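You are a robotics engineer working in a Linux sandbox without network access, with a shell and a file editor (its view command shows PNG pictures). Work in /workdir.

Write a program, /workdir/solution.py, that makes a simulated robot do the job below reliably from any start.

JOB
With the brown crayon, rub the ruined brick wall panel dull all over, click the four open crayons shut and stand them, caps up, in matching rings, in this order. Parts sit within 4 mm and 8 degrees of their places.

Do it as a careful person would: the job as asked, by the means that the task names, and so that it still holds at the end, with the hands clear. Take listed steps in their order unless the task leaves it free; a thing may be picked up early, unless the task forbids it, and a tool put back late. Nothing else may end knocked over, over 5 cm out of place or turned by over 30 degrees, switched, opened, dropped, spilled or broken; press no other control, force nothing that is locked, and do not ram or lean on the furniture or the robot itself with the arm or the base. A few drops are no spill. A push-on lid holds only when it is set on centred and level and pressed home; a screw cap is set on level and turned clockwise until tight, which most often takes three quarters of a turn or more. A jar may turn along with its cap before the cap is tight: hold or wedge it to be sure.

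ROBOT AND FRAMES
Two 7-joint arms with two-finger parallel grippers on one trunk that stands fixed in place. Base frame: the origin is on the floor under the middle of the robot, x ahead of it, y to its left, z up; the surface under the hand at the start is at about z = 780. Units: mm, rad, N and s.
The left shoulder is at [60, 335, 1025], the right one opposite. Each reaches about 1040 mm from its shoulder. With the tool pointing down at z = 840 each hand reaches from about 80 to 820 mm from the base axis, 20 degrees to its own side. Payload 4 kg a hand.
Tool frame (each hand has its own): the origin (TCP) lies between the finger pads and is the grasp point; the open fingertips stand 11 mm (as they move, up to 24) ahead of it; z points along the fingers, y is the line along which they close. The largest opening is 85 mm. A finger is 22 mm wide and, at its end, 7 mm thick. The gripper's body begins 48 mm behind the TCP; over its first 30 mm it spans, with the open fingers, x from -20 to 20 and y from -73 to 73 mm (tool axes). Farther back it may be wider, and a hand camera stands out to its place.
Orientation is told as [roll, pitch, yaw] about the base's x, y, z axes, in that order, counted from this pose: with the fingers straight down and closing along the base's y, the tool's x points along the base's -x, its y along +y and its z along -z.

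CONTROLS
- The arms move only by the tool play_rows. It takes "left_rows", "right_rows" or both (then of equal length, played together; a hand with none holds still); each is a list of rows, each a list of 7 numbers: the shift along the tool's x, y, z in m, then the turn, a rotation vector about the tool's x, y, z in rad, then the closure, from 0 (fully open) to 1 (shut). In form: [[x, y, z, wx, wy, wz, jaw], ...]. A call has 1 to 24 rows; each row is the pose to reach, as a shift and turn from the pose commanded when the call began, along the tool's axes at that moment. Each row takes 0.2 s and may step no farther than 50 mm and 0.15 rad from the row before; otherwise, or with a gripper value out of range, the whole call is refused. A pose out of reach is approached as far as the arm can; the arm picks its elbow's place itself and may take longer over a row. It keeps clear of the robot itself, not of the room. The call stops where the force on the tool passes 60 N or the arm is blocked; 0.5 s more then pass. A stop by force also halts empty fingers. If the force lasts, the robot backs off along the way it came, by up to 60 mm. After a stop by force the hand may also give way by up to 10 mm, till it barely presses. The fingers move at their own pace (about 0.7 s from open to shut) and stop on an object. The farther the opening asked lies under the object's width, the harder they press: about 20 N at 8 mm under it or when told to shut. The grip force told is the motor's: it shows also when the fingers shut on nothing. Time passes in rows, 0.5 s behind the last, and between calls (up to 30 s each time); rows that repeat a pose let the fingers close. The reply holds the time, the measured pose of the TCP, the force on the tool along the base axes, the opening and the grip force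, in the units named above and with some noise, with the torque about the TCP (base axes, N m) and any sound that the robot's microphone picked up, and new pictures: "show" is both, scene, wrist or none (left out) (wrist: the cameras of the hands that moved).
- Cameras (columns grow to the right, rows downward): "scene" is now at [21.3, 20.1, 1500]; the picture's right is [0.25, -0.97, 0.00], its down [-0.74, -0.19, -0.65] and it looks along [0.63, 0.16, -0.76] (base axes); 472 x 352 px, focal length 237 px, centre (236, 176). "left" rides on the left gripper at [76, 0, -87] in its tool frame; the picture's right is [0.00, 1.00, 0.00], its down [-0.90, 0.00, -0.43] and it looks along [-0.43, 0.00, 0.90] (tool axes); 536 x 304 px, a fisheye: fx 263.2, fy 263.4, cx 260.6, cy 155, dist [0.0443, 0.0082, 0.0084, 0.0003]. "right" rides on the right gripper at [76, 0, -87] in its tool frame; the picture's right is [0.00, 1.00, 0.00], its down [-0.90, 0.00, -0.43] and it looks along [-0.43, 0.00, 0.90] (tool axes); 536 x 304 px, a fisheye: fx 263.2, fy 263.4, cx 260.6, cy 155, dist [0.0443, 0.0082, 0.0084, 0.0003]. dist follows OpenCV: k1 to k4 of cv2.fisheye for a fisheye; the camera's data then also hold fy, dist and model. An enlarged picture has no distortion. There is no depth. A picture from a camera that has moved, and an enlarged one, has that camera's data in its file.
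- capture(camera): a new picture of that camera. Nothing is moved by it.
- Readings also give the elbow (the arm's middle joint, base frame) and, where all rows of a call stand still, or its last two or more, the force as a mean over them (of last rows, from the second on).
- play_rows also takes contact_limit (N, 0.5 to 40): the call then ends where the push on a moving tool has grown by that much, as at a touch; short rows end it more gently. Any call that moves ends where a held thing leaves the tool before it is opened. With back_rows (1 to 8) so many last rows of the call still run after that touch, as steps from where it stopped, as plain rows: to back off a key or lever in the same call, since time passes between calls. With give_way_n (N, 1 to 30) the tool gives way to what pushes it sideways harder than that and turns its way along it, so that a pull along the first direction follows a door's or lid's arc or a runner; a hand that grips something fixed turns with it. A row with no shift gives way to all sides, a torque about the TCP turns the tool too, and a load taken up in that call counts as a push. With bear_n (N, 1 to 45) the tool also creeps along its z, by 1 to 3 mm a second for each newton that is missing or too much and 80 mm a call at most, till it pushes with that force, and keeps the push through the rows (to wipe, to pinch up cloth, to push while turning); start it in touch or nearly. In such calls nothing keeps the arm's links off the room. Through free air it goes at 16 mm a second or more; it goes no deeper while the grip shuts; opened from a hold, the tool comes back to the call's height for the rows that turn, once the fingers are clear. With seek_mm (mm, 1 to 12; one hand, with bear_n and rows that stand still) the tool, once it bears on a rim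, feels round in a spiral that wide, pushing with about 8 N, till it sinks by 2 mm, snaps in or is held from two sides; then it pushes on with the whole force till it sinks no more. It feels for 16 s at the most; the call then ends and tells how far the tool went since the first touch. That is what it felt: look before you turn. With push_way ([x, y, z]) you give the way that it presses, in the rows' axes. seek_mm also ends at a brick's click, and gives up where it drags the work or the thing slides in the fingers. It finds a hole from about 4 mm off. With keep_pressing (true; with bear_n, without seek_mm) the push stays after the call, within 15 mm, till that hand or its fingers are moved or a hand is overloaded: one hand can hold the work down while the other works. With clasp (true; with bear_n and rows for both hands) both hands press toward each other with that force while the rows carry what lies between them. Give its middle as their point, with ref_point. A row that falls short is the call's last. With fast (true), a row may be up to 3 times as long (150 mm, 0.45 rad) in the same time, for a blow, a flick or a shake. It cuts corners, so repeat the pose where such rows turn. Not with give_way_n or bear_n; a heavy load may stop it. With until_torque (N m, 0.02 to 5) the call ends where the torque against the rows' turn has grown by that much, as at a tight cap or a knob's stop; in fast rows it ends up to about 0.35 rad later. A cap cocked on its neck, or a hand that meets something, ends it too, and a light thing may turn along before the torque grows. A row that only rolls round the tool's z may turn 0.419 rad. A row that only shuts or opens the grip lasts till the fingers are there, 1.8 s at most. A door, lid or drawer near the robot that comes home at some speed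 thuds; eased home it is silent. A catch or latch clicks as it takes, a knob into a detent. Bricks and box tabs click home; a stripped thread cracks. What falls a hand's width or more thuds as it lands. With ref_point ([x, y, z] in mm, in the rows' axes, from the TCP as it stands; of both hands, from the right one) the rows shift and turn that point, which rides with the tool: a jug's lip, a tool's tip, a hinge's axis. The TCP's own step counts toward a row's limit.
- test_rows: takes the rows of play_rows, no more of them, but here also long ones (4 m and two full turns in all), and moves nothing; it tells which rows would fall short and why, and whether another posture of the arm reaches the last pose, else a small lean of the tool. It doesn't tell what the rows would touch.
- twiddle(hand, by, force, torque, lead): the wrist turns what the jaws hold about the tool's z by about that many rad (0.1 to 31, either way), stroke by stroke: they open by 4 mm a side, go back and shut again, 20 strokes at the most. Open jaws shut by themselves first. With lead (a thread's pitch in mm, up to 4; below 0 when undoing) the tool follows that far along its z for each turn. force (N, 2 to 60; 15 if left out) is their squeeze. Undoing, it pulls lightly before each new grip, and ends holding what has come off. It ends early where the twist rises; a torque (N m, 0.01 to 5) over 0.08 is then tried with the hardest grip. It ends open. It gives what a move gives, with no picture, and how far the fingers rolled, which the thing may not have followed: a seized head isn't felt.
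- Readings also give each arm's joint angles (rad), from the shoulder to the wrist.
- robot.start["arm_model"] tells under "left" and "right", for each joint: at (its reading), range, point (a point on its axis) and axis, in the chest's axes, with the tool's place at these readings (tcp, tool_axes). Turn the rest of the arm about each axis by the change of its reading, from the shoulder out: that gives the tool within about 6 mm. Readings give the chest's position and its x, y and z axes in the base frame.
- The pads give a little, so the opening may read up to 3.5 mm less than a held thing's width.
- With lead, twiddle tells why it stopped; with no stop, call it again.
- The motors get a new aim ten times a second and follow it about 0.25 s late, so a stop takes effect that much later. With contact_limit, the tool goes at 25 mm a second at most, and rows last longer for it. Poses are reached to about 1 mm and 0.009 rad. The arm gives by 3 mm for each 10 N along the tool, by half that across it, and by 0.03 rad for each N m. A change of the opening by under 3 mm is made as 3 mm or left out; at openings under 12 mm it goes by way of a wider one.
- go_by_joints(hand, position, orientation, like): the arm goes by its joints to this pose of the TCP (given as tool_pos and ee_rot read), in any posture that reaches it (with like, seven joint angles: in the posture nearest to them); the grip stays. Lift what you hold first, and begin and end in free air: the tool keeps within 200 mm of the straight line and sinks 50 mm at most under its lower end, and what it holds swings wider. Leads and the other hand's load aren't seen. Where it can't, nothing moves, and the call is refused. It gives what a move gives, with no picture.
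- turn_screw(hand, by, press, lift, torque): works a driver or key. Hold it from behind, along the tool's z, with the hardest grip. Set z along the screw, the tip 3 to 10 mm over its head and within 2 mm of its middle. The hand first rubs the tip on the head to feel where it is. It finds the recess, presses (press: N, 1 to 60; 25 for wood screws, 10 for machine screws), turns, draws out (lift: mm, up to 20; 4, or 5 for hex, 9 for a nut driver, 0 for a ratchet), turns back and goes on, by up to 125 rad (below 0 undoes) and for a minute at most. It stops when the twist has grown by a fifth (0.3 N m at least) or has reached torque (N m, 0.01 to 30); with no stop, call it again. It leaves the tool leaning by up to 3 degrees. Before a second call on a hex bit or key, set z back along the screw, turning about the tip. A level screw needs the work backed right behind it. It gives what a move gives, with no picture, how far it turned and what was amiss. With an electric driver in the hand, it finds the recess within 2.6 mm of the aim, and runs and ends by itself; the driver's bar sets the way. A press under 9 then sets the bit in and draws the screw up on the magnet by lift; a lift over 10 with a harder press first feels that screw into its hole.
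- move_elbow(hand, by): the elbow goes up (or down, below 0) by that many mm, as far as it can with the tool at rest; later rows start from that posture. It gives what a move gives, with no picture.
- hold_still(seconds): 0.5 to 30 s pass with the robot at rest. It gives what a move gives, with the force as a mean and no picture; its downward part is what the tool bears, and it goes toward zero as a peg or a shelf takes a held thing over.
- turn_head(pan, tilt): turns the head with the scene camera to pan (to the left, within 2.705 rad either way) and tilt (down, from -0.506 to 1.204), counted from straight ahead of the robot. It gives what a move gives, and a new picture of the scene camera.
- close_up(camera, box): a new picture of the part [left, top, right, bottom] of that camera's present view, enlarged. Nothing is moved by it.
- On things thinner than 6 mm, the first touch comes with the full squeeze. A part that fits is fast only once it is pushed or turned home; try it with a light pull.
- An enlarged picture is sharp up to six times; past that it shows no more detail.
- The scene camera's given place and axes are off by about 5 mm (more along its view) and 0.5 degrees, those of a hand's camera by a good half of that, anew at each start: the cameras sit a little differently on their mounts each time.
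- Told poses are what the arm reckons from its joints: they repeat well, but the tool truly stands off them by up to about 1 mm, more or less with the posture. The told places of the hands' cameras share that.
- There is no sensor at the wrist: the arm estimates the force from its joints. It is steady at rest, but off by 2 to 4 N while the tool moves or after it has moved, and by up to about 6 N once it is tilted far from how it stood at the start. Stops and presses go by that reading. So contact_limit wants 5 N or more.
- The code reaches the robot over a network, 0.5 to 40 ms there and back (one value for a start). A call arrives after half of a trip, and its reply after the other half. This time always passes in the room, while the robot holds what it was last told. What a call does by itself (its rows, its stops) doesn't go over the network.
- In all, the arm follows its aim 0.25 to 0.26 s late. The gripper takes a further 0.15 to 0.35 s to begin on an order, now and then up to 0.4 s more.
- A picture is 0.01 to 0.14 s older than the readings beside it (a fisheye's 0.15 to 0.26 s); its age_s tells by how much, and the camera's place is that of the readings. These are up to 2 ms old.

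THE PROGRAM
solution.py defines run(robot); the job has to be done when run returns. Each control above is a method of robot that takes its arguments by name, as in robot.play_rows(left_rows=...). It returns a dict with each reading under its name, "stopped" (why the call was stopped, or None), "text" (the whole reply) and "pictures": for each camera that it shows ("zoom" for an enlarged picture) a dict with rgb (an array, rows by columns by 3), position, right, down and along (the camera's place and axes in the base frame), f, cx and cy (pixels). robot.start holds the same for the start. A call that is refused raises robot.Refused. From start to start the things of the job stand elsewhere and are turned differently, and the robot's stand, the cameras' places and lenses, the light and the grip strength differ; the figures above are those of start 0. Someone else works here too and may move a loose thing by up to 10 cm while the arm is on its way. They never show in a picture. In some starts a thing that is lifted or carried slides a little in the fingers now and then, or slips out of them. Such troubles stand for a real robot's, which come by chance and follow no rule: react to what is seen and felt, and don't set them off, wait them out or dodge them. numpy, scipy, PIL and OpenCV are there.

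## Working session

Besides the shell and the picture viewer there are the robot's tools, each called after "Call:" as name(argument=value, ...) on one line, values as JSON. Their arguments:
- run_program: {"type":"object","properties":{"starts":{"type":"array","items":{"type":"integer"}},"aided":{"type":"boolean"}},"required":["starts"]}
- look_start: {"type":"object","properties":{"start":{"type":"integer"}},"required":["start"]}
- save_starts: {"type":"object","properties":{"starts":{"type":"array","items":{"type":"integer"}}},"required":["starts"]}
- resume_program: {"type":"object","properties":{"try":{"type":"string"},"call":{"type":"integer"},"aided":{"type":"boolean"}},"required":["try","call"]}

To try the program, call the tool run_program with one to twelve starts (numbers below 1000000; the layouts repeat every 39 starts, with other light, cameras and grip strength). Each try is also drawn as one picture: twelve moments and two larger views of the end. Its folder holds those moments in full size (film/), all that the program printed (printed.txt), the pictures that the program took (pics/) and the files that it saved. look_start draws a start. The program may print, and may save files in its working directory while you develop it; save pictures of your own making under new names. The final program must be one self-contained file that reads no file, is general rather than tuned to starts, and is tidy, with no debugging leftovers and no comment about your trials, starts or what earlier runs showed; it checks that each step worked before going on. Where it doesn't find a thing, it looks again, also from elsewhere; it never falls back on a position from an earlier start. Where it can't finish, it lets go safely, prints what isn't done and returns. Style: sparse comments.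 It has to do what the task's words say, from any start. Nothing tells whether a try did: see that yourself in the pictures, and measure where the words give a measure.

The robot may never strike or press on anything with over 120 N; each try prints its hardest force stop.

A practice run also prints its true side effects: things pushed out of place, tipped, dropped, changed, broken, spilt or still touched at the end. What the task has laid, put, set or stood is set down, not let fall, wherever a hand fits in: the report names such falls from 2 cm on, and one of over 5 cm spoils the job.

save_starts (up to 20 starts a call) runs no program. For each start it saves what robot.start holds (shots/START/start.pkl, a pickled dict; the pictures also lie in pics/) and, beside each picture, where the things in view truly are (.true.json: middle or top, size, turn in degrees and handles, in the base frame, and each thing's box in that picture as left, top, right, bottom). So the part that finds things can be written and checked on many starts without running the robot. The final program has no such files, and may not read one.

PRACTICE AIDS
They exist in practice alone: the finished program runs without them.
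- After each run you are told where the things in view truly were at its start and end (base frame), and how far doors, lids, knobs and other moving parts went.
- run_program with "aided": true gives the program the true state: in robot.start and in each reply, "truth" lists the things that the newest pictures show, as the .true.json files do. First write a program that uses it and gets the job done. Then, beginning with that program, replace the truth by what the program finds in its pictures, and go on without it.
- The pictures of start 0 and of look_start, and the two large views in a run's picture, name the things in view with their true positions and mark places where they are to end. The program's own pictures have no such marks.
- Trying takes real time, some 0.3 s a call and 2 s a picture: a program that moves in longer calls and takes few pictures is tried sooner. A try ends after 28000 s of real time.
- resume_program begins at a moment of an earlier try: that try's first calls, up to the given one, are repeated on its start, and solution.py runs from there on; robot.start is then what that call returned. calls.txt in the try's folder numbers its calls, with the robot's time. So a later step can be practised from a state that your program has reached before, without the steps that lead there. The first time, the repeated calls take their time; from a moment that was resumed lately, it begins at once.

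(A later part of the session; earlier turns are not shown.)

```bash
cd /workdir; grep -v "^.*  feel" runs/024_start46/printed.txt | cut -c1-200 | sed -n 1,125p
```

```text
[3 8s] calib left [ 0.8  0.3 -5.6] q [ 0.2  0.3 -0.5  2.2  0.2  0.7  2.1]
[9 20s] calib right [-0.5  0.9  0.3] q [ 0.2  0.3 -0.6  2.2  0.3  0.7  2.1]
[17 35s] note stand  [661.2 194.3 834. ]  err [ 1.2 -0.7]
[18 35s] note panel  [664.9 -46.9 793. ] 76.0 err [ 0.9 -1.9]
[19 35s] note brown crayon open [ 530.4 -107.1  793.5] -132 err [-0.4 -4.1  0.5] axerr [ 73.8 -87.    0.2]
[20 35s] note green crayon open [500.3 163.5 793.5] -90 err [-0.2 -1.5  0.5] axerr [ 0.  0. -0.]
[21 35s] note red crayon open [555.4 163.7 793.5] -90 err [-0.4 -1.3  0.5] axerr [-0.5  0.  -0. ]
[23 35s] note green cap cap [515.5  37.8 793.5] -90 err [-0.5 -2.2  0.5] tilt 90/90 yaw 90.0
[24 35s] note red cap cap [631.5  88.5 793.5] -91 err [-1.5 -1.5  0.5] tilt 90/90 yaw 90.0
[29 66s] note brown cap cap [ 631.  -190.5  806. ] UP err [-0.1 -1.1  0. ] tilt 0/0 yaw -90.0
[40 99s] note yellow crayon open [ 776.4 -170.4  793.5] -90 err [-0.4 -1.5  0.5] tilt 90/90 yaw 0.0
[41 99s] note yellow cap cap [ 701.5 -160.2  793.5] -92 err [-0.6 -1.4  0.5] tilt 90/90 yaw 90.0
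[41 99s] == rub right
[42 99s] noreach right hand would fall short: row 5, 6, 7, 8, 9, 10, 11, 12 (row 5: joint 6, 7 at its end (1 is at the shoulder); short by 32.0 mm and 0.14 rad; anothe
[43 99s] noreach right hand would fall short: row 6, 7, 8, 9 (row 6: joint 6, 7 at its end (1 is at the shoulder); short by 9.0 mm and 1.833 rad; another posture of th
[48 112s] look right brown crayon False sc 0.84 [ 528.9 -104.8  793.5] 51 err [-2.1  0.3  0.5] axerr [-0.2 -0.1 -0. ]
[52 117s] look right brown crayon True sc 0.80 [ 528.9 -104.7  793.5] 51 err [-2.   0.2  0.5] axerr [-0.2 -0.1 -0. ]
[59 127s] took right brown crayon roll 0.0 gap 14.4 26.9 [-0.3  0.  17.6] [10. -0.  0.] q [ 0.4  0.7 -0.   1.5  0.   0.9  0.4]
[59 127s] == lay right
[63 134s]    held brown crayon n1 sc 0.92 prior-true [-1.9 -1.1 -0.3 -0.5 -0.1] fit-true [ 0.  -1.2 -0.9  1.   0. ] 28.0
[73 147s] look right brown crayon True sc 0.89 [ 371.1 -130.   787.5] -180 err [-0.5  0.  -1.2] axerr [-0.   0.2 -0. ]
[80 158s] took right brown crayon roll 0.0 gap 14.4 26.8 [-18.4  -0.    7.1] [7.1 0.  7.1] q [-0.   1.1 -0.8  1.4  0.2  1.5  2.4]
[85 168s] look left panel True sc 1.00 [665.9 -42.9 793. ] 75.6 err [1.9 2.1]
[90 177s] stays True [666.3 -42.3 793. ] 75.0 err [2.3 2.7]
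[92 182s]   q [-0.1  1.2 -0.5  1.1 -0.5  0.9  1.8] [ 1.2  0.7  1.   2.1  0.8 -0.4  1.8]
[93 182s]    held brown crayon n1 sc 0.87 prior-true [-1.1 -0.2 -0.3 -0.2 -0.5] fit-true [-1.4  0.3 -0.8 -0.3 -0.2] 28.0
[106 226s]   bear 818.2/16 855.4/4 855.3/3 855.4/4 855.2/4 855.3/3 855.2/4 855.3/6 855.2/5 854.8/6 855.3/4 854.9/5
[108 227s] stays True [665.9 -45.6 793. ] 77.0 err [ 1.9 -0.6]
[108 227s]   q [-0.1  1.2 -0.5  1.1 -0.5  0.9  1.8] [ 0.9  0.8  0.8  1.9  1.  -0.3  1.8]
[109 227s]    held brown crayon n1 sc 0.73 prior-true [ 0.7 -0.2  0.4  1.2  0.5] fit-true [-0.5  0.2 -0.4  1.2  0.2] 28.0
[122 271s]   bear 854.9/4 854.9/5 854.9/4 854.5/3 854.5/2 854.3/4 853.8/4 853.8/3 853.6/0 853.6/5 853.4/6
[124 273s] stays True [665.9 -45.6 793. ] 77.2 err [ 1.9 -0.6]
[124 273s]   q [-0.1  1.2 -0.5  1.1 -0.5  0.9  1.8] [ 0.9  0.8  0.8  1.9  0.9 -0.4  1.9]
[125 273s]    held brown crayon n1 sc 0.69 prior-true [ 1.8 -0.  -0.5  8.6  0.6] fit-true [-1.1 -0.2 -0.7  8.7  0.5] 27.6
[138 317s]   bear 853.3/5 853.2/3 853.6/5 853.4/1 853.3/5 853.5/3 853.2/3 853.5/5 853.5/4 853.3/5 853.7/3
[140 318s] stays True [665.7 -45.7 793. ] 77.3 err [ 1.7 -0.7]
[141 319s] == lay right
[145 331s]    held brown crayon n1 sc 1.00 prior-true [ 1.1 -0.3  0.4  9.3  0.2] fit-true [-0.6 -0.8  0.1  8.  -0.1] 27.6
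[151 338s] == rub left
[157 350s] look left brown crayon True sc 0.86 [369.   49.2 787.5] -180 err [-0.3 -0.8 -1.1] axerr [-0.  -0.4 -0. ]
[164 360s] took left brown crayon roll 0.0 gap 14.4 26.8 [-18.9   0.    7.4] [ 7.1 -0.   7.1] q [ 0.2  1.1 -0.6  1.3  0.1  1.5  2.4]
[169 372s] look right panel True sc 0.94 [663.9 -46.9 793. ] 75.6 err [-0.1 -1.9]
[174 381s] stays True [663.4 -46.9 793. ] 75.8 err [-0.6 -1.9]
[176 386s]   q [ 0.5  0.6  0.1  2.   0.5 -0.3  2.7] [-0.4  1.  -0.7  1.7 -0.7  0.2  1.9]
[177 386s]    held brown crayon n1 sc 0.95 prior-true [-1.4  1.   1.2 -0.2  0.5] fit-true [-1.3  3.5  1.2 -2.5 -0.2] 27.6
[190 430s]   bear 817.3/16 855.6/4 855.3/5 855.2/5 855.6/5 855.5/3 855.6/6 855.5/2 855.5/4 855.5/4 855.7/4 855.5/6
[192 431s] stays True [663.4 -46.8 793. ] 76.0 err [-0.6 -1.8]
[192 431s]   q [ 0.4  0.8 -0.   1.7  1.  -0.1  2.3] [-0.4  1.  -0.7  1.7 -0.7  0.2  1.9]
[193 431s]    held brown crayon n1 sc 0.85 prior-true [-1.5  0.8  1.3  0.5 -0.1] fit-true [-1.   3.1  1.5 -0.9 -0.3] 27.5
[206 476s]   bear 855.3/4 855.8/6 855.5/4 855.7/3 856.1/3 855.6/4 855.5/2 855.5/4 855.7/5 855.7/6 855.5/5
[208 476s] stays True [663.5 -46.5 793. ] 76.2 err [-0.5 -1.5]
[208 476s]   q [ 0.5  0.7  0.1  1.7  1.1 -0.2  2.1] [-0.4  1.  -0.7  1.7 -0.7  0.2  1.9]
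[209 476s]    held brown crayon n1 sc 0.92 prior-true [-1.3  0.7  1.7  0.5  0.1] fit-true [-1.2  3.1  1.6 -1.4  0.1] 27.5
[222 520s]   bear 855.5/3 855.7/4 855.7/4 855.8/6 855.8/5 855.8/6 855.9/4 855.6/5 855.8/3 855.7/5 855.6/4
[224 522s] stays True [663.7 -46.2 793. ] 75.9 err [-0.3 -1.2]
[225 524s] == lay left
[229 534s]    held brown crayon n1 sc 1.00 prior-true [-0.9 -1.5 -0.   2.9 -0.5] fit-true [-0.8 -2.3 -0.2  3.6 -0.6] 27.5
[235 542s] == cap brown
[242 554s] look right brown cap False sc 0.65 [ 631.8 -192.2  793.5] -59 err [-2.8  0.3 12.5] tilt 0/90 yaw -90.0
[243 554s] noreach right hand would fall short: row 9, 10, 11, 12 (row 9: joint 7 at its end (1 is at the shoulder); short by 1.0 mm and 1.222 rad; another posture of th
[244 554s] noreach right hand would fall short: row 8, 9, 10, 11, 12 (row 8: joint 6 at its end (1 is at the shoulder); short by 1.0 mm and 0.052 rad; another posture of
[245 554s] noreach right hand would fall short: row 9, 10, 11, 12 (row 9: joint 7 at its end (1 is at the shoulder); short by 1.0 mm and 0.855 rad; another posture of th
[246 554s] noreach right hand would fall short: row 9, 10, 11, 12 (row 9: joint 7 at its end (1 is at the shoulder); short by 1.0 mm and 1.222 rad; another posture of th
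[247 554s] noreach right hand would fall short: row 9, 10, 11, 12 (row 9: joint 7 at its end (1 is at the shoulder); short by 1.0 mm and 1.222 rad; another posture of th
[251 558s] look right brown cap False sc 0.80 [ 630.8 -192.2  806. ] UP err [-2.3 -0.5 -0. ] tilt 0/0 yaw -90.0
[255 563s] look right brown cap True sc 0.88 [ 630.8 -192.2  806. ] UP err [-2.2 -0.6  0. ] tilt 0/0 yaw -90.0
[262 574s] took right brown cap roll 0.0 gap 14.8 26.4 [ 5.8  0.  20.7] [ 6.4 -0.   7.6] q [0.7 0.8 0.1 1.5 0.8 1.  1.1]
[262 574s] == lay right
[265 579s]    held brown cap n1 sc 0.84 prior-true [ 0.3  2.3  0.2 -0.2 -0. ] fit-true [ 0.5  2.8 -0.   0.3 -0. ] 27.5
[275 591s] look right brown cap True sc 0.91 [ 361.  -130.   787.5] 179 err [-1.   0.   0.5] tilt 90/90 yaw -89.0
[282 601s] took right brown cap roll 0.0 gap 14.8 26.9 [ 8.2  0.  17.2] [10.  0. -0.] q [ 0.2  0.5 -0.5  2.1  0.4  0.6  2.1]
[288 612s] look left brown crayon True sc 0.92 [371.   49.5 787.5] 180 err [-1.  -0.5 -0.5] axerr [-0.  0.  0.]
[295 623s] took left brown crayon roll 0.0 gap 14.0 27.1 [-7.6 -0.  17.8] [10. -0. -0.] q [ 0.2  0.7 -0.8  1.9  0.7  0.8  1.8]
[300 632s]    held brown crayon n2 sc 1.00 prior-true [-0.3 -0.4  0.1 -0.1  0.2] fit-true [-0.3 -0.4  0.7  1.2 -0.1] 27.5
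[300 632s]    held brown cap n2 sc 0.38 prior-true [-0.7  0.1 -0.   0.9 -0.3] fit-true [-0.6 -2.5 -0.1 -0.6 -0.6] 27.5
[305 637s]    held brown crayon n2 sc 0.99 prior-true [-0.3 -0.4  0.9  1.5 -0.3] fit-true [-0.3 -0.7  0.6  1.6 -0.2] 27.5
[305 637s]    held brown cap n2 sc 0.80 prior-true [-1.1 -2.9  0.  -1.6  0.6] fit-true [-0.3 -0.5 -0.3  0.8  0.8] 27.5
[309 640s]    held brown crayon n2 sc 0.96 prior-true [ 0.7 -0.7  0.7  1.5 -0.3] fit-true [0.7 0.3 0.5 0.4 0. ] 27.5
[309 640s]    held brown cap n2 sc 0.90 prior-true [ 0.1 -0.6 -0.3  0.5 -0.2] fit-true [ 0.4 -0.7 -0.5  0.4 -0. ] 27.5
[312 644s]   q [ 0.3  1.2 -0.5  1.  -0.1  1.7  0.9] [1.2 0.4 0.4 2.3 0.4 0.3 0.4]
[315 649s] heard snap
[318 653s] == lay left
[323 664s]    held brown crayon n1 sc 0.98 prior-true [ 0.4  0.3  0.9  0.5 -0.3] fit-true [-0.6  0.6  0.6  1.4 -0.5] 27.5
[329 672s] == cap yellow
[332 680s] noreach right hand would fall short: row 8, 9, 10, 11, 12 (row 8: joint 7 at its end (1 is at the shoulder); short by 14.0 mm and 1.484 rad; no clear posture 
[333 680s] noreach right hand would fall short: row 9, 10, 11 (row 9: joint 4 at its end (1 is at the shoulder); short by 19.0 mm and 0.017 rad; no clear posture reaches
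[334 680s] noreach right hand would fall short: row 8, 9, 10, 11, 12 (row 8: joint 7 at its end (1 is at the shoulder); short by 14.0 mm and 1.379 rad; another posture o
[338 687s] look right yellow crayon True sc 0.83 [ 775.2 -172.4  793.5] -90 err [-2.4  0.2  0.5] axerr [-0.  0.  0.]
[347 700s] took right yellow crayon roll 0.1 gap 14.4 26.7 [-0.7 -0.  20.3] [-10.  -0.  -0.] q [ 0.2  1.2 -0.1  0.5  0.1  1.4  1.3]
[347 700s] == lay right
[350 705s]    held yellow crayon n1 sc 0.88 prior-true [ 0.6 -0.2 -0.3 -0.  -0.2] fit-true [ 0.8  0.4 -0.6  1.4 -0.3] 
[361 719s] look right yellow cap True sc 0.99 [ 700.8 -160.2  793.5] -89 err [ 0.2 -0.8  0.5] tilt 90/90 yaw 90.0
[368 729s] took right yellow cap roll 0.0 gap 14.4 26.5 [ 7.7  0.  17.8] [10. -0. -0.] q [ 0.5  1.1  0.6  0.8 -0.5  1.3 -1.6]
[375 744s] look left yellow crayon True sc 0.92 [373.   41.5 787.5] 180 err [-1.  -1.5 -0.5] axerr [-0.  -0.6 -0. ]
[382 755s] took left yellow crayon roll 0.0 gap 14.8 27.0 [-7.9  0.  17.5] [10.  0. -0.] q [ 0.4  0.6 -0.5  1.9  0.5  0.8  2. ]
[387 764s]    held yellow crayon n2 sc 0.75 prior-true [ 0.2 -0.2  0.5 -0.1 -0.2] fit-true [ 1.3 -0.8  1.1  1.5 -0.5] 
[387 764s]    held yellow cap n2 sc 0.69 prior-true [-0.8  0.8  0.4  0.7 -0.2] fit-true [-0.2 -0.3  0.1  0.2 -0.7] 
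[391 768s]    held yellow crayon n2 sc 0.72 prior-true [ 1.7 -1.1  0.2  1.8 -0.6] fit-true [ 1.6  0.2  0.2  0.2 -0.5] 
[391 768s]    held yellow cap n2 sc 0.50 prior-true [-0.1 -0.9  0.3  0.4 -0.1] fit-true [-1.7 -0.9 -0.1  0.8 -0. ] 
[394 771s]    held yellow crayon n2 sc 0.67 prior-true [ 1.7  0.1  0.3  0.2 -0.5] fit-true [ 1.8  0.3  0.3 -0.4 -0.5] 
[394 771s]    held yellow cap n2 sc 0.43 prior-true [-0.9 -0.8  0.2  0.2 -0.1] fit-true [-0.9 -1.1  0.6  1.1 -0.1] 
[395 772s]   q [ 0.4  1.2 -0.3  0.9 -0.2  1.8  0.9] [1.1 0.4 0.4 2.3 0.4 0.3 0.4]
[398 777s] heard snap
[401 781s] == lay left
[406 791s]    held yellow crayon n1 sc 0.92 prior-true [ 1.7  2.   1.2 -0.5 -0.4] fit-true [-0.2  1.9  0.3 -0.5 -0.2] 
[412 799s] == cap green
[414 799s] noreach right hand would fall short: row 8, 9, 10, 11, 12 (row 8: joint 6, 7 at its end (1 is at the shoulder); short by 6.0 mm and 0.611 rad; another posture
[419 808s] look left green cap True sc 0.98 [516.5  40.  793.5] -90 err [-0.  -1.5  0.5] tilt 90/90 yaw 90.0
[426 818s] took left green cap roll 0.0 gap 14.4 26.6 [ 0.2  0.  18.4] [10.  0.  0.] q [ 0.5  0.8 -0.1  1.5  0.1  0.9  0.9]
[426 818s] == lay left
[429 823s]    held green cap n1 sc 0.98 prior-true [-0.3  0.6 -0.6  0.1 -0. ] fit-true [-1.9  0.8 -0.6 -0.4  0.1] 
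[440 842s] look right green cap True sc 0.94 [ 367.7 -130.6  787.5] -180 err [ 0.3 -0.6 -0.5] tilt 90/90 yaw 0.0
[448 853s] took right green cap roll 0.0 gap 14.4 26.4 [ 8.1  0.  17.3] [10.  0.  0.] q [ 0.2  0.5 -0.5  2.   0.4  0.7  2.2]
[454 863s] look left green crayon True sc 0.91 [501.3 166.  793.5] -90 err [-1.  -1.3  0.5] axerr [-0.  -0.2  0. ]
[461 873s] took left green crayon roll 0.0 gap 14.4 27.4 [-8.1  0.  18.4] [10.  -0.  -0.1] q [ 0.2  0.6 -0.2  1.7  0.2  0.8  1. ]
[466 881s]    held green crayon n2 sc 0.83 prior-true [-0.8 -0.5  0.2 -0.1 -0.2] fit-true [ 1.2 -0.4  0.6  0.5 -0.5] 
[466 881s]    held green cap n2 sc 0.79 prior-true [ 1.5 -1.1  0.4  0.9 -0.3] fit-true [ 0.3 -0.  -0.6  2.4  0.2] 
[470 885s]    held green crayon n2 sc 0.71 prior-true [ 0.9 -0.3 -0.   0.4 -0.5] fit-true [ 1.6 -0.3  0.3  0.4 -0.5] 
[470 885s]    held green cap n2 sc 0.68 prior-true [-0.2  0.1 -1.  -0.   0. ] fit-true [ 1.   0.4 -0.9 -1.7 -0.1] 
[475 889s]    held green crayon n2 sc 0.81 prior-true [ 1.6 -0.3  0.3  0.4 -0.5] fit-true [ 1.  -0.2  0.3 -0.  -0.4] 
[475 889s]    held green cap n2 sc 0.76 prior-true [ 0.8  0.2 -0.7 -1.9  0.7] fit-true [ 0.2 -0.2 -0.5 -1.1  0.5] 
[478 893s]   q [ 0.4  1.2 -0.4  0.9 -0.2  1.8  0.9] [1.2 0.4 0.4 2.3 0.3 0.3 0.5]
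[481 897s] heard snap
[484 901s] == lay left
[489 912s]    held green crayon n1 sc 0.96 prior-true [ 1.2  0.8  1.4  0.2 -0.2] fit-true [-1.   0.8  0.6  1.3 -0. ] 
```

```bash
cd /workdir && wc -l src/*.py dev/log.py && cat src/a_geometry.py && cat src/d_hand.py
```

```text
  164 src/a_geometry.py
  386 src/b_vision.py
   96 src/c_things.py
  220 src/d_hand.py
  599 src/e_job.py
  160 dev/log.py
 1625 total
"""Rub the brick panel with the brown crayon, cap the four crayons and stand them in their rings."""
import itertools
import math
import re
from collections import Counter
from contextlib import suppress
from dataclasses import dataclass, replace
from functools import partial

import cv2
import numpy as np
from scipy.optimize import least_squares
from scipy.spatial.transform import Rotation

X, Y, UP = np.eye(3)
COLOURS = ('brown', 'yellow', 'green', 'red')

# Heights in the base frame and sizes of the things, in mm.
TABLE, MAT = 780.0, 786.0
PANEL_HALF, PANEL_TOP = (73.0, 55.0), MAT + 7
STAND_TOP, RING_PITCH, RING_RADIUS = MAT + 48, 50.0, 17.5
RADIUS = 7.5
BENCH = (250.0, 870.0, -480.0, 480.0)
KNOB_END, SHOULDER, CAP_HALF = -61.0, 35.5, 20.0

# In the tool's axes, in mm.
FINGERTIP = 23.5
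PAD_MIDDLE = np.array([0.0, 0.0, 15.0])
CAMERA = np.array([76.0, 0.0, -87.0])


class Trouble(Exception):
    """A step did not go as it should and has to be tried again."""


def unit(v):
    return np.asarray(v, float) / np.linalg.norm(v)


def turn(vector):
    return Rotation.from_rotvec(vector).as_matrix()


def level(angle):
    return np.array([math.cos(angle), math.sin(angle), 0.0])


def bearing(v):
    return math.atan2(v[1], v[0])


def flat(v):
    return np.array([v[0], v[1], 0.0])


def apart(a, b):
    return float(np.linalg.norm(np.asarray(a) - b))


def angle_between(a, b):
    return math.acos(np.clip(unit(a) @ unit(b), -1, 1))


def frame(x, toward):
    """Axes with x as given and z as near to toward as it can be."""
    y = unit(np.cross(toward, x))
    return np.column_stack([unit(x), y, np.cross(unit(x), y)])


def pointing_down(yaw):
    return frame(-level(yaw), -UP)


def ramp(v, zero, one):
    return np.clip((v - zero) / (one - zero), 0, 1)


@dataclass
class Rod:
    """A crayon ('open' or 'shut') or a 'cap'; its axis points to the tip or the cap's mouth."""
    colour: str
    kind: str
    centre: np.ndarray
    axis: np.ndarray

    @property
    def name(self):
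        return self.colour + (' cap' if self.kind == 'cap' else ' crayon')

    @property
    def span(self):
        if self.kind == 'cap':
            return -CAP_HALF, CAP_HALF
        if self.kind == 'shut':
            return KNOB_END, SHOULDER + 2 * CAP_HALF
        return KNOB_END, 70.5 if self.colour == 'brown' else 56.5

    @property
    def sections(self):
        """(from, to, radius, tint) along the axis."""
        back, front = self.span
        if self.kind == 'cap':
            return [(back, front, RADIUS, self.colour)]
        body = [(back, -43.0, 7.15, self.colour), (-35.0, SHOULDER, RADIUS, 'white')]
        if self.kind == 'shut':
            return body + [(SHOULDER, front, RADIUS, self.colour)]
        return body + [(42.5, 56.5, 5.0, self.colour)]

    @property
    def ends(self):
        """(place, way, radius) of each end but the wax, which may stand out more or less."""
        ends = [(self.span[0], -1, self.sections[0][2]), (self.span[1], 1, RADIUS)]
        return ends[:1] if self.kind == 'open' else ends

    @property
    def marks(self):
        """(place, way, radius) of each border between white and colour; the white lies that way."""
        if self.kind == 'cap':
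            return []
        white_neck = self.kind == 'open' and self.colour != 'brown'
        return [(-43.0, 1, 7.3), (-40.0, -1, RADIUS), (-35.0, 1, RADIUS),
                (42.5, -1, 5.5) if white_neck else (SHOULDER, -1, RADIUS)]

    @property
    def upright(self):
        return abs(self.axis[2]) > 0.7

    def at(self, s):
        return self.centre + np.multiply.outer(s, self.axis)

    def points(self, count=2):
        return self.at(np.linspace(*self.span, count))

    def distance(self, other):
        return np.linalg.norm(self.points(20)[:, None] - other.points(20), axis=-1).min()

    def carried(self, R, p):
        return replace(self, centre=R @ self.centre + p, axis=R @ self.axis)

    def hand_pose(self, s, point, axis, fingers):
        """For a rod in the tool's axes: the tool's pose that brings its place s to the point, along axis."""
        R = frame(axis, fingers) @ frame(self.axis, UP).T
        return point - R @ self.at(s), R


@dataclass
class Panel:
    centre: np.ndarray
    angle: float
    half: tuple = PANEL_HALF

    def at(self, u, v):
        """Point of the top: u runs to the robot's left, v away from the robot."""
        return (self.centre + np.multiply.outer(u, level(self.angle))
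                + np.multiply.outer(v, level(self.angle - math.pi / 2)))

    def holds(self, point):
        return np.all(np.abs((turn(-self.angle * UP) @ (point - self.centre))[:2]) < self.half)


@dataclass
class Stand:
    centre: np.ndarray
    rings: dict


# ---------------------------------------------------------------- one arm

def straight(start, end, step=35.0):
    """Poses from start (left out) to end, in steps that a row may take."""
    (p, R), (q, S) = start, end
    twist = Rotation.from_matrix(R.T @ S).as_rotvec()
    n = max(1, math.ceil(apart(p, q) / step), math.ceil(np.linalg.norm(twist) / 0.12))
    return [(p + (q - p) * k / n, R @ turn(twist * k / n)) for k in range(1, n + 1)]


def yaw_and_lean(R):
    cross = np.cross(-UP, R[:, 2])
    lean = cross * angle_between(-UP, R[:, 2]) / max(np.linalg.norm(cross), 1e-9)
    return bearing(-turn(-lean) @ R[:, 0]), lean


class Hand:
    def __init__(self, job, name):
        self.job, self.name = job, name
        self.side = 1 if name == 'left' else -1
        self.shoulder = np.array([60.0, 335.0 * self.side, 1025.0])
        self.jaw = 0.0
        self.held = None
        self.lens = job.readings['pictures'][name]
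        self.camera_shift, self.gains = np.zeros(3), 1.0

    def reading(self, key):
        return np.array(self.job.readings[f'{self.name}_{key}'], float)

    @property
    def pos(self):
        return self.reading('tool_pos')

    @property
    def rot(self):
        return Rotation.from_euler('xyz', self.reading('ee_rot')).as_matrix() @ pointing_down(0)

    @property
    def pose(self):
        return self.pos, self.rot

    @property
    def gap(self):
        return float(self.reading('finger_gap'))

    @property
    def rod(self):
        """What the hand holds, in the base frame."""
        return self.held.carried(self.rot, self.pos)

    def rows(self, poses):
        p, R = self.pose
        return {self.name + '_rows': [
            [float(v) for v in (*(R.T @ (q - p) / 1000), *Rotation.from_matrix(R.T @ S).as_rotvec(), self.jaw)]
            for q, S in poses]}

    def play(self, poses, **options):
        for k in range(0, len(poses), 24):
            part = poses[k:k + 24]
            reply = self.job.call('play_rows', **self.rows(part), **options)
            self.job.check_holds()
            if reply['stopped'] and 'contact_limit' in options:
                break
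            strayed = apart(self.pos, part[-1][0]) > 12 or np.trace(self.rot.T @ part[-1][1]) < 2.99
            if reply['stopped'] or (strayed and not options):
                raise Trouble(f'the {self.name} hand did not get there: {reply["stopped"] or "it fell short"}')
        return reply

    def move(self, p, R=None, step=25.0):
        path = straight(self.pose, (p, self.rot if R is None else R), step)
        self.play(path + path[-1:])

    def lift(self, height):
        """Straight up, also out of a push, during which the hand's aim lies deeper than the hand."""
        self.play(straight(self.pose, (self.pos + height * UP, self.rot), 12.0), show='none')

    def settle(self, p, R, within=0.5):
        for _ in range(3):
            self.move(p, R, 10.0)
            if apart(self.pos, p) < within:
                break

    def feel(self, p, R, limit=5.0):
        """Go toward p until the hand meets something. Returns the reply; 'stopped' tells a touch."""
        return self.play(straight(self.pose, (p, R), 4.0), contact_limit=limit)

    def bear(self, poses, force, **options):
        return self.play(poses, bear_n=force, push_way=[float(v) for v in self.rot.T @ -UP], **options)

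    def set_gap(self, gap):
        self.jaw = 1 - gap / 85
        self.play([self.pose] * 2)

    def windup(self, p, R):
        """How far the hand is turned from the end of the last joint's range, where the camera faces the shoulder."""
        outward = bearing(p - 300 * R[:, 2] - self.shoulder)
        return (self.side * (yaw_and_lean(R)[0] - outward) + 0.3) % (2 * math.pi) - 0.3

    def hull(self, gap=None):
        """Spheres (x, y, z, radius) around the hand and what it holds."""
        half = (max(self.gap, 85 * (1 - self.jaw)) if gap is None else gap) / 2
        spheres = [(0, way * (half + y), z, r) for way in (1, -1) for y, z, r in ((3, 12, 13), (12, -30, 22))]
        spheres += [(0, 0, z, 50) for z in (-95, -160, -230, -300)] + [(*(CAMERA + y * Y), 28) for y in (-30, 30)]
        if self.held:
            spheres += [(*point, RADIUS) for point in self.held.points(6)]
        return np.array(spheres, float)

    def clearance(self, p, R, gap, target):
        """The room between the hand at that pose and the other hand or any thing but its target."""
        other = self.job.other(self)
        mine, theirs = self.hull(gap), other.hull()
        centres = mine[:, :3] @ R.T + p
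        gaps = [np.linalg.norm(centres[:, None] - (theirs[:, :3] @ other.rot.T + other.pos), axis=-1) - theirs[:, 3]]
        for centre, radius, top in self.job.obstacles(target):
            beside = np.linalg.norm((centres - centre)[:, :2], axis=1) - radius
            gaps.append(np.hypot(np.maximum(beside, 0), np.maximum(centres[:, 2] - top, 0)))
        return (np.column_stack(gaps).min(1) - mine[:, 3]).min()

    def choose(self, options, poses, gap=None, target=None):
        """The first option whose poses are in reach and clear of everything, else the roomiest in reach."""
        rooms = [min(4.0, *(self.clearance(*pose, gap, target) for pose in poses(option))) for option in options]
        for k in np.argsort(np.negative(rooms), kind='stable'):
            if rooms[k] > -12 and self.reaches(*poses(options[k])):
                return options[k]
        return None

    def clear_height(self, p, R, hull):
        """The lowest height at which the hand, turned so, passes over everything at p."""
        offsets = hull[:, :3] @ R.T
        floor = np.full(len(hull), MAT + 26)
        for centre, radius, top in self.job.obstacles():
            near = np.linalg.norm((p + offsets - centre)[:, :2], axis=1) < radius + hull[:, 3] + 15
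            floor[near] = np.maximum(floor[near], top + 14)
        return (floor + hull[:, 3] - offsets[:, 2]).max()

    def route(self, p, R):
        """Corners of a way to p, R that passes over everything and turns the wrist within its range."""
        start, S = self.pose
        (yaw0, lean0), (yaw1, lean1) = yaw_and_lean(S), yaw_and_lean(R)
        wound = self.windup(start, S)
        wound += 2 * math.pi * round((math.pi - self.reading('joint angles')[6] - wound) / (2 * math.pi))
        yaw1 += 2 * math.pi * round((self.side * (self.windup(p, R) - wound) - (yaw1 - yaw0)) / (2 * math.pi))
        hull, way = self.hull(), []
        for t in np.linspace(0, 1, 25):
            q = start + t * (p - start)
            Q = turn(lean0 + t * (lean1 - lean0)) @ pointing_down(yaw0 + t * (yaw1 - yaw0))
            way.append((q, Q, self.clear_height(q, Q, hull)))
        top = max(z for *_, z in way)
        ends = np.linspace(max(top, start[2]), max(top, p[2]), len(way))
        return [(flat(q) + z * UP, Q) for (q, Q, _), z in zip(way, ends)][::3] + [(p, R)]

    def reaches(self, *poses):
        if any(apart(p - 300 * R[:, 2], self.shoulder) > 830 for p, R in poses):
            return False
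        reply = self.job.call('test_rows', **self.rows(self.route(*poses[0]) + list(poses[1:])))
        return 'every row is in reach' in reply['text'].lower()

    def travel(self, p, R):
        up, *over, down = self.route(p, R)
        path = straight(self.pose, up, 20.0) + [up]
        for pose in over:
            path += straight(path[-1], pose)
        self.play(path + path[-1:] + straight(path[-1], down, 20.0) + [down])

    def rest(self):
        """Out of the other hand's way."""
        if self.pos[1] * self.side < 290 or self.pos[0] > 420:
            p, R = np.array([370.0, 340.0 * self.side, 0.0]), pointing_down(self.side)
            self.travel(p + UP * (self.clear_height(p, R, self.hull()) if self.held else 930.0), R)

    def unwind(self):
        """Where the arm is twisted, go by the joints to an easy posture, high up and to the side."""
        easy = np.array([0.0, 0.0, 0.0, 1.55, 0.0, 1.6, 2.1])
        if np.all(np.abs(self.reading('joint angles') - easy) < [1.3, 1.6, 1.3, 9, 1.3, 1.6, 9]):
            return
        if self.pos[2] < 990:
            self.job.other(self).rest()
            self.play(straight(self.pose, (flat(self.pos) + 1000 * UP, self.rot)), show='none')
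        with suppress(Trouble):
            self.job.call('go_by_joints', hand=self.name, position=[400.0, 340.0 * self.side, 1080.0],
                          orientation=[0.0, 0.0, float(self.side)], like=easy.tolist())

    def view(self, points=None, margin=20.0):
        """A picture of the hand's camera: all of it, or enlarged around these points."""
        if points is None:
            picture = self.job.call('capture', camera=self.name)['pictures'][self.name]
        else:
            lens = self.lens
            size = np.array(lens['rgb'].shape[1::-1])
            axes = np.array([[0, 1, 0], [-0.903, 0, -0.431], [-0.431, 0, 0.903]])
            seen = ((np.reshape(points, (-1, 3)) - self.pos) @ self.rot - CAMERA - self.camera_shift) @ axes.T
            uv = project(lens, seen)
            half = min(np.ptp(uv, axis=0).max() / 2 + margin * lens['f'] / np.linalg.norm(seen, axis=1).min(), size[1] / 2)
            middle = np.clip((uv.min(0) + uv.max(0)) / 2, half, size - half)
            box = [int(v) for v in (*(middle - half), *(middle + half))]
            picture = self.job.call('close_up', camera=self.name, box=box)['pictures']['zoom']
        return View(picture, self.rot @ self.camera_shift, self.gains)

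    def hover(self, point, R, distance=200.0):
        """The pose from which the camera has the point well in view."""
        return point - R @ (CAMERA + distance * np.array([-0.35, 0, 0.937])), R

    def calibrate(self):
        for x, y in ((305, 150), (320, 250), (350, 60), (280, 200)):
            self.travel(np.array([x, y * self.side, 880.0]), pointing_down(0.15 * self.side))
            p, R = self.pose
            view = self.view(p + np.array([[11, 48, 11], [-11, -48, -12]]) @ R.T, 10)
            shift, share = finger_shift(view, p, R, self.gap)
            if share > 0.7:
                self.camera_shift = shift
                return

    def inspect(self, views=(), search=True):
        """Measure anew how the rod sits in the fingers; the first view has to be this hand's own."""
        score, held = fit_held(self.held, *self.pose, views or [self.view(self.rod.points(), 22)], search)
        if score > 0.25:
            self.held = held
        return score > 0.25
```

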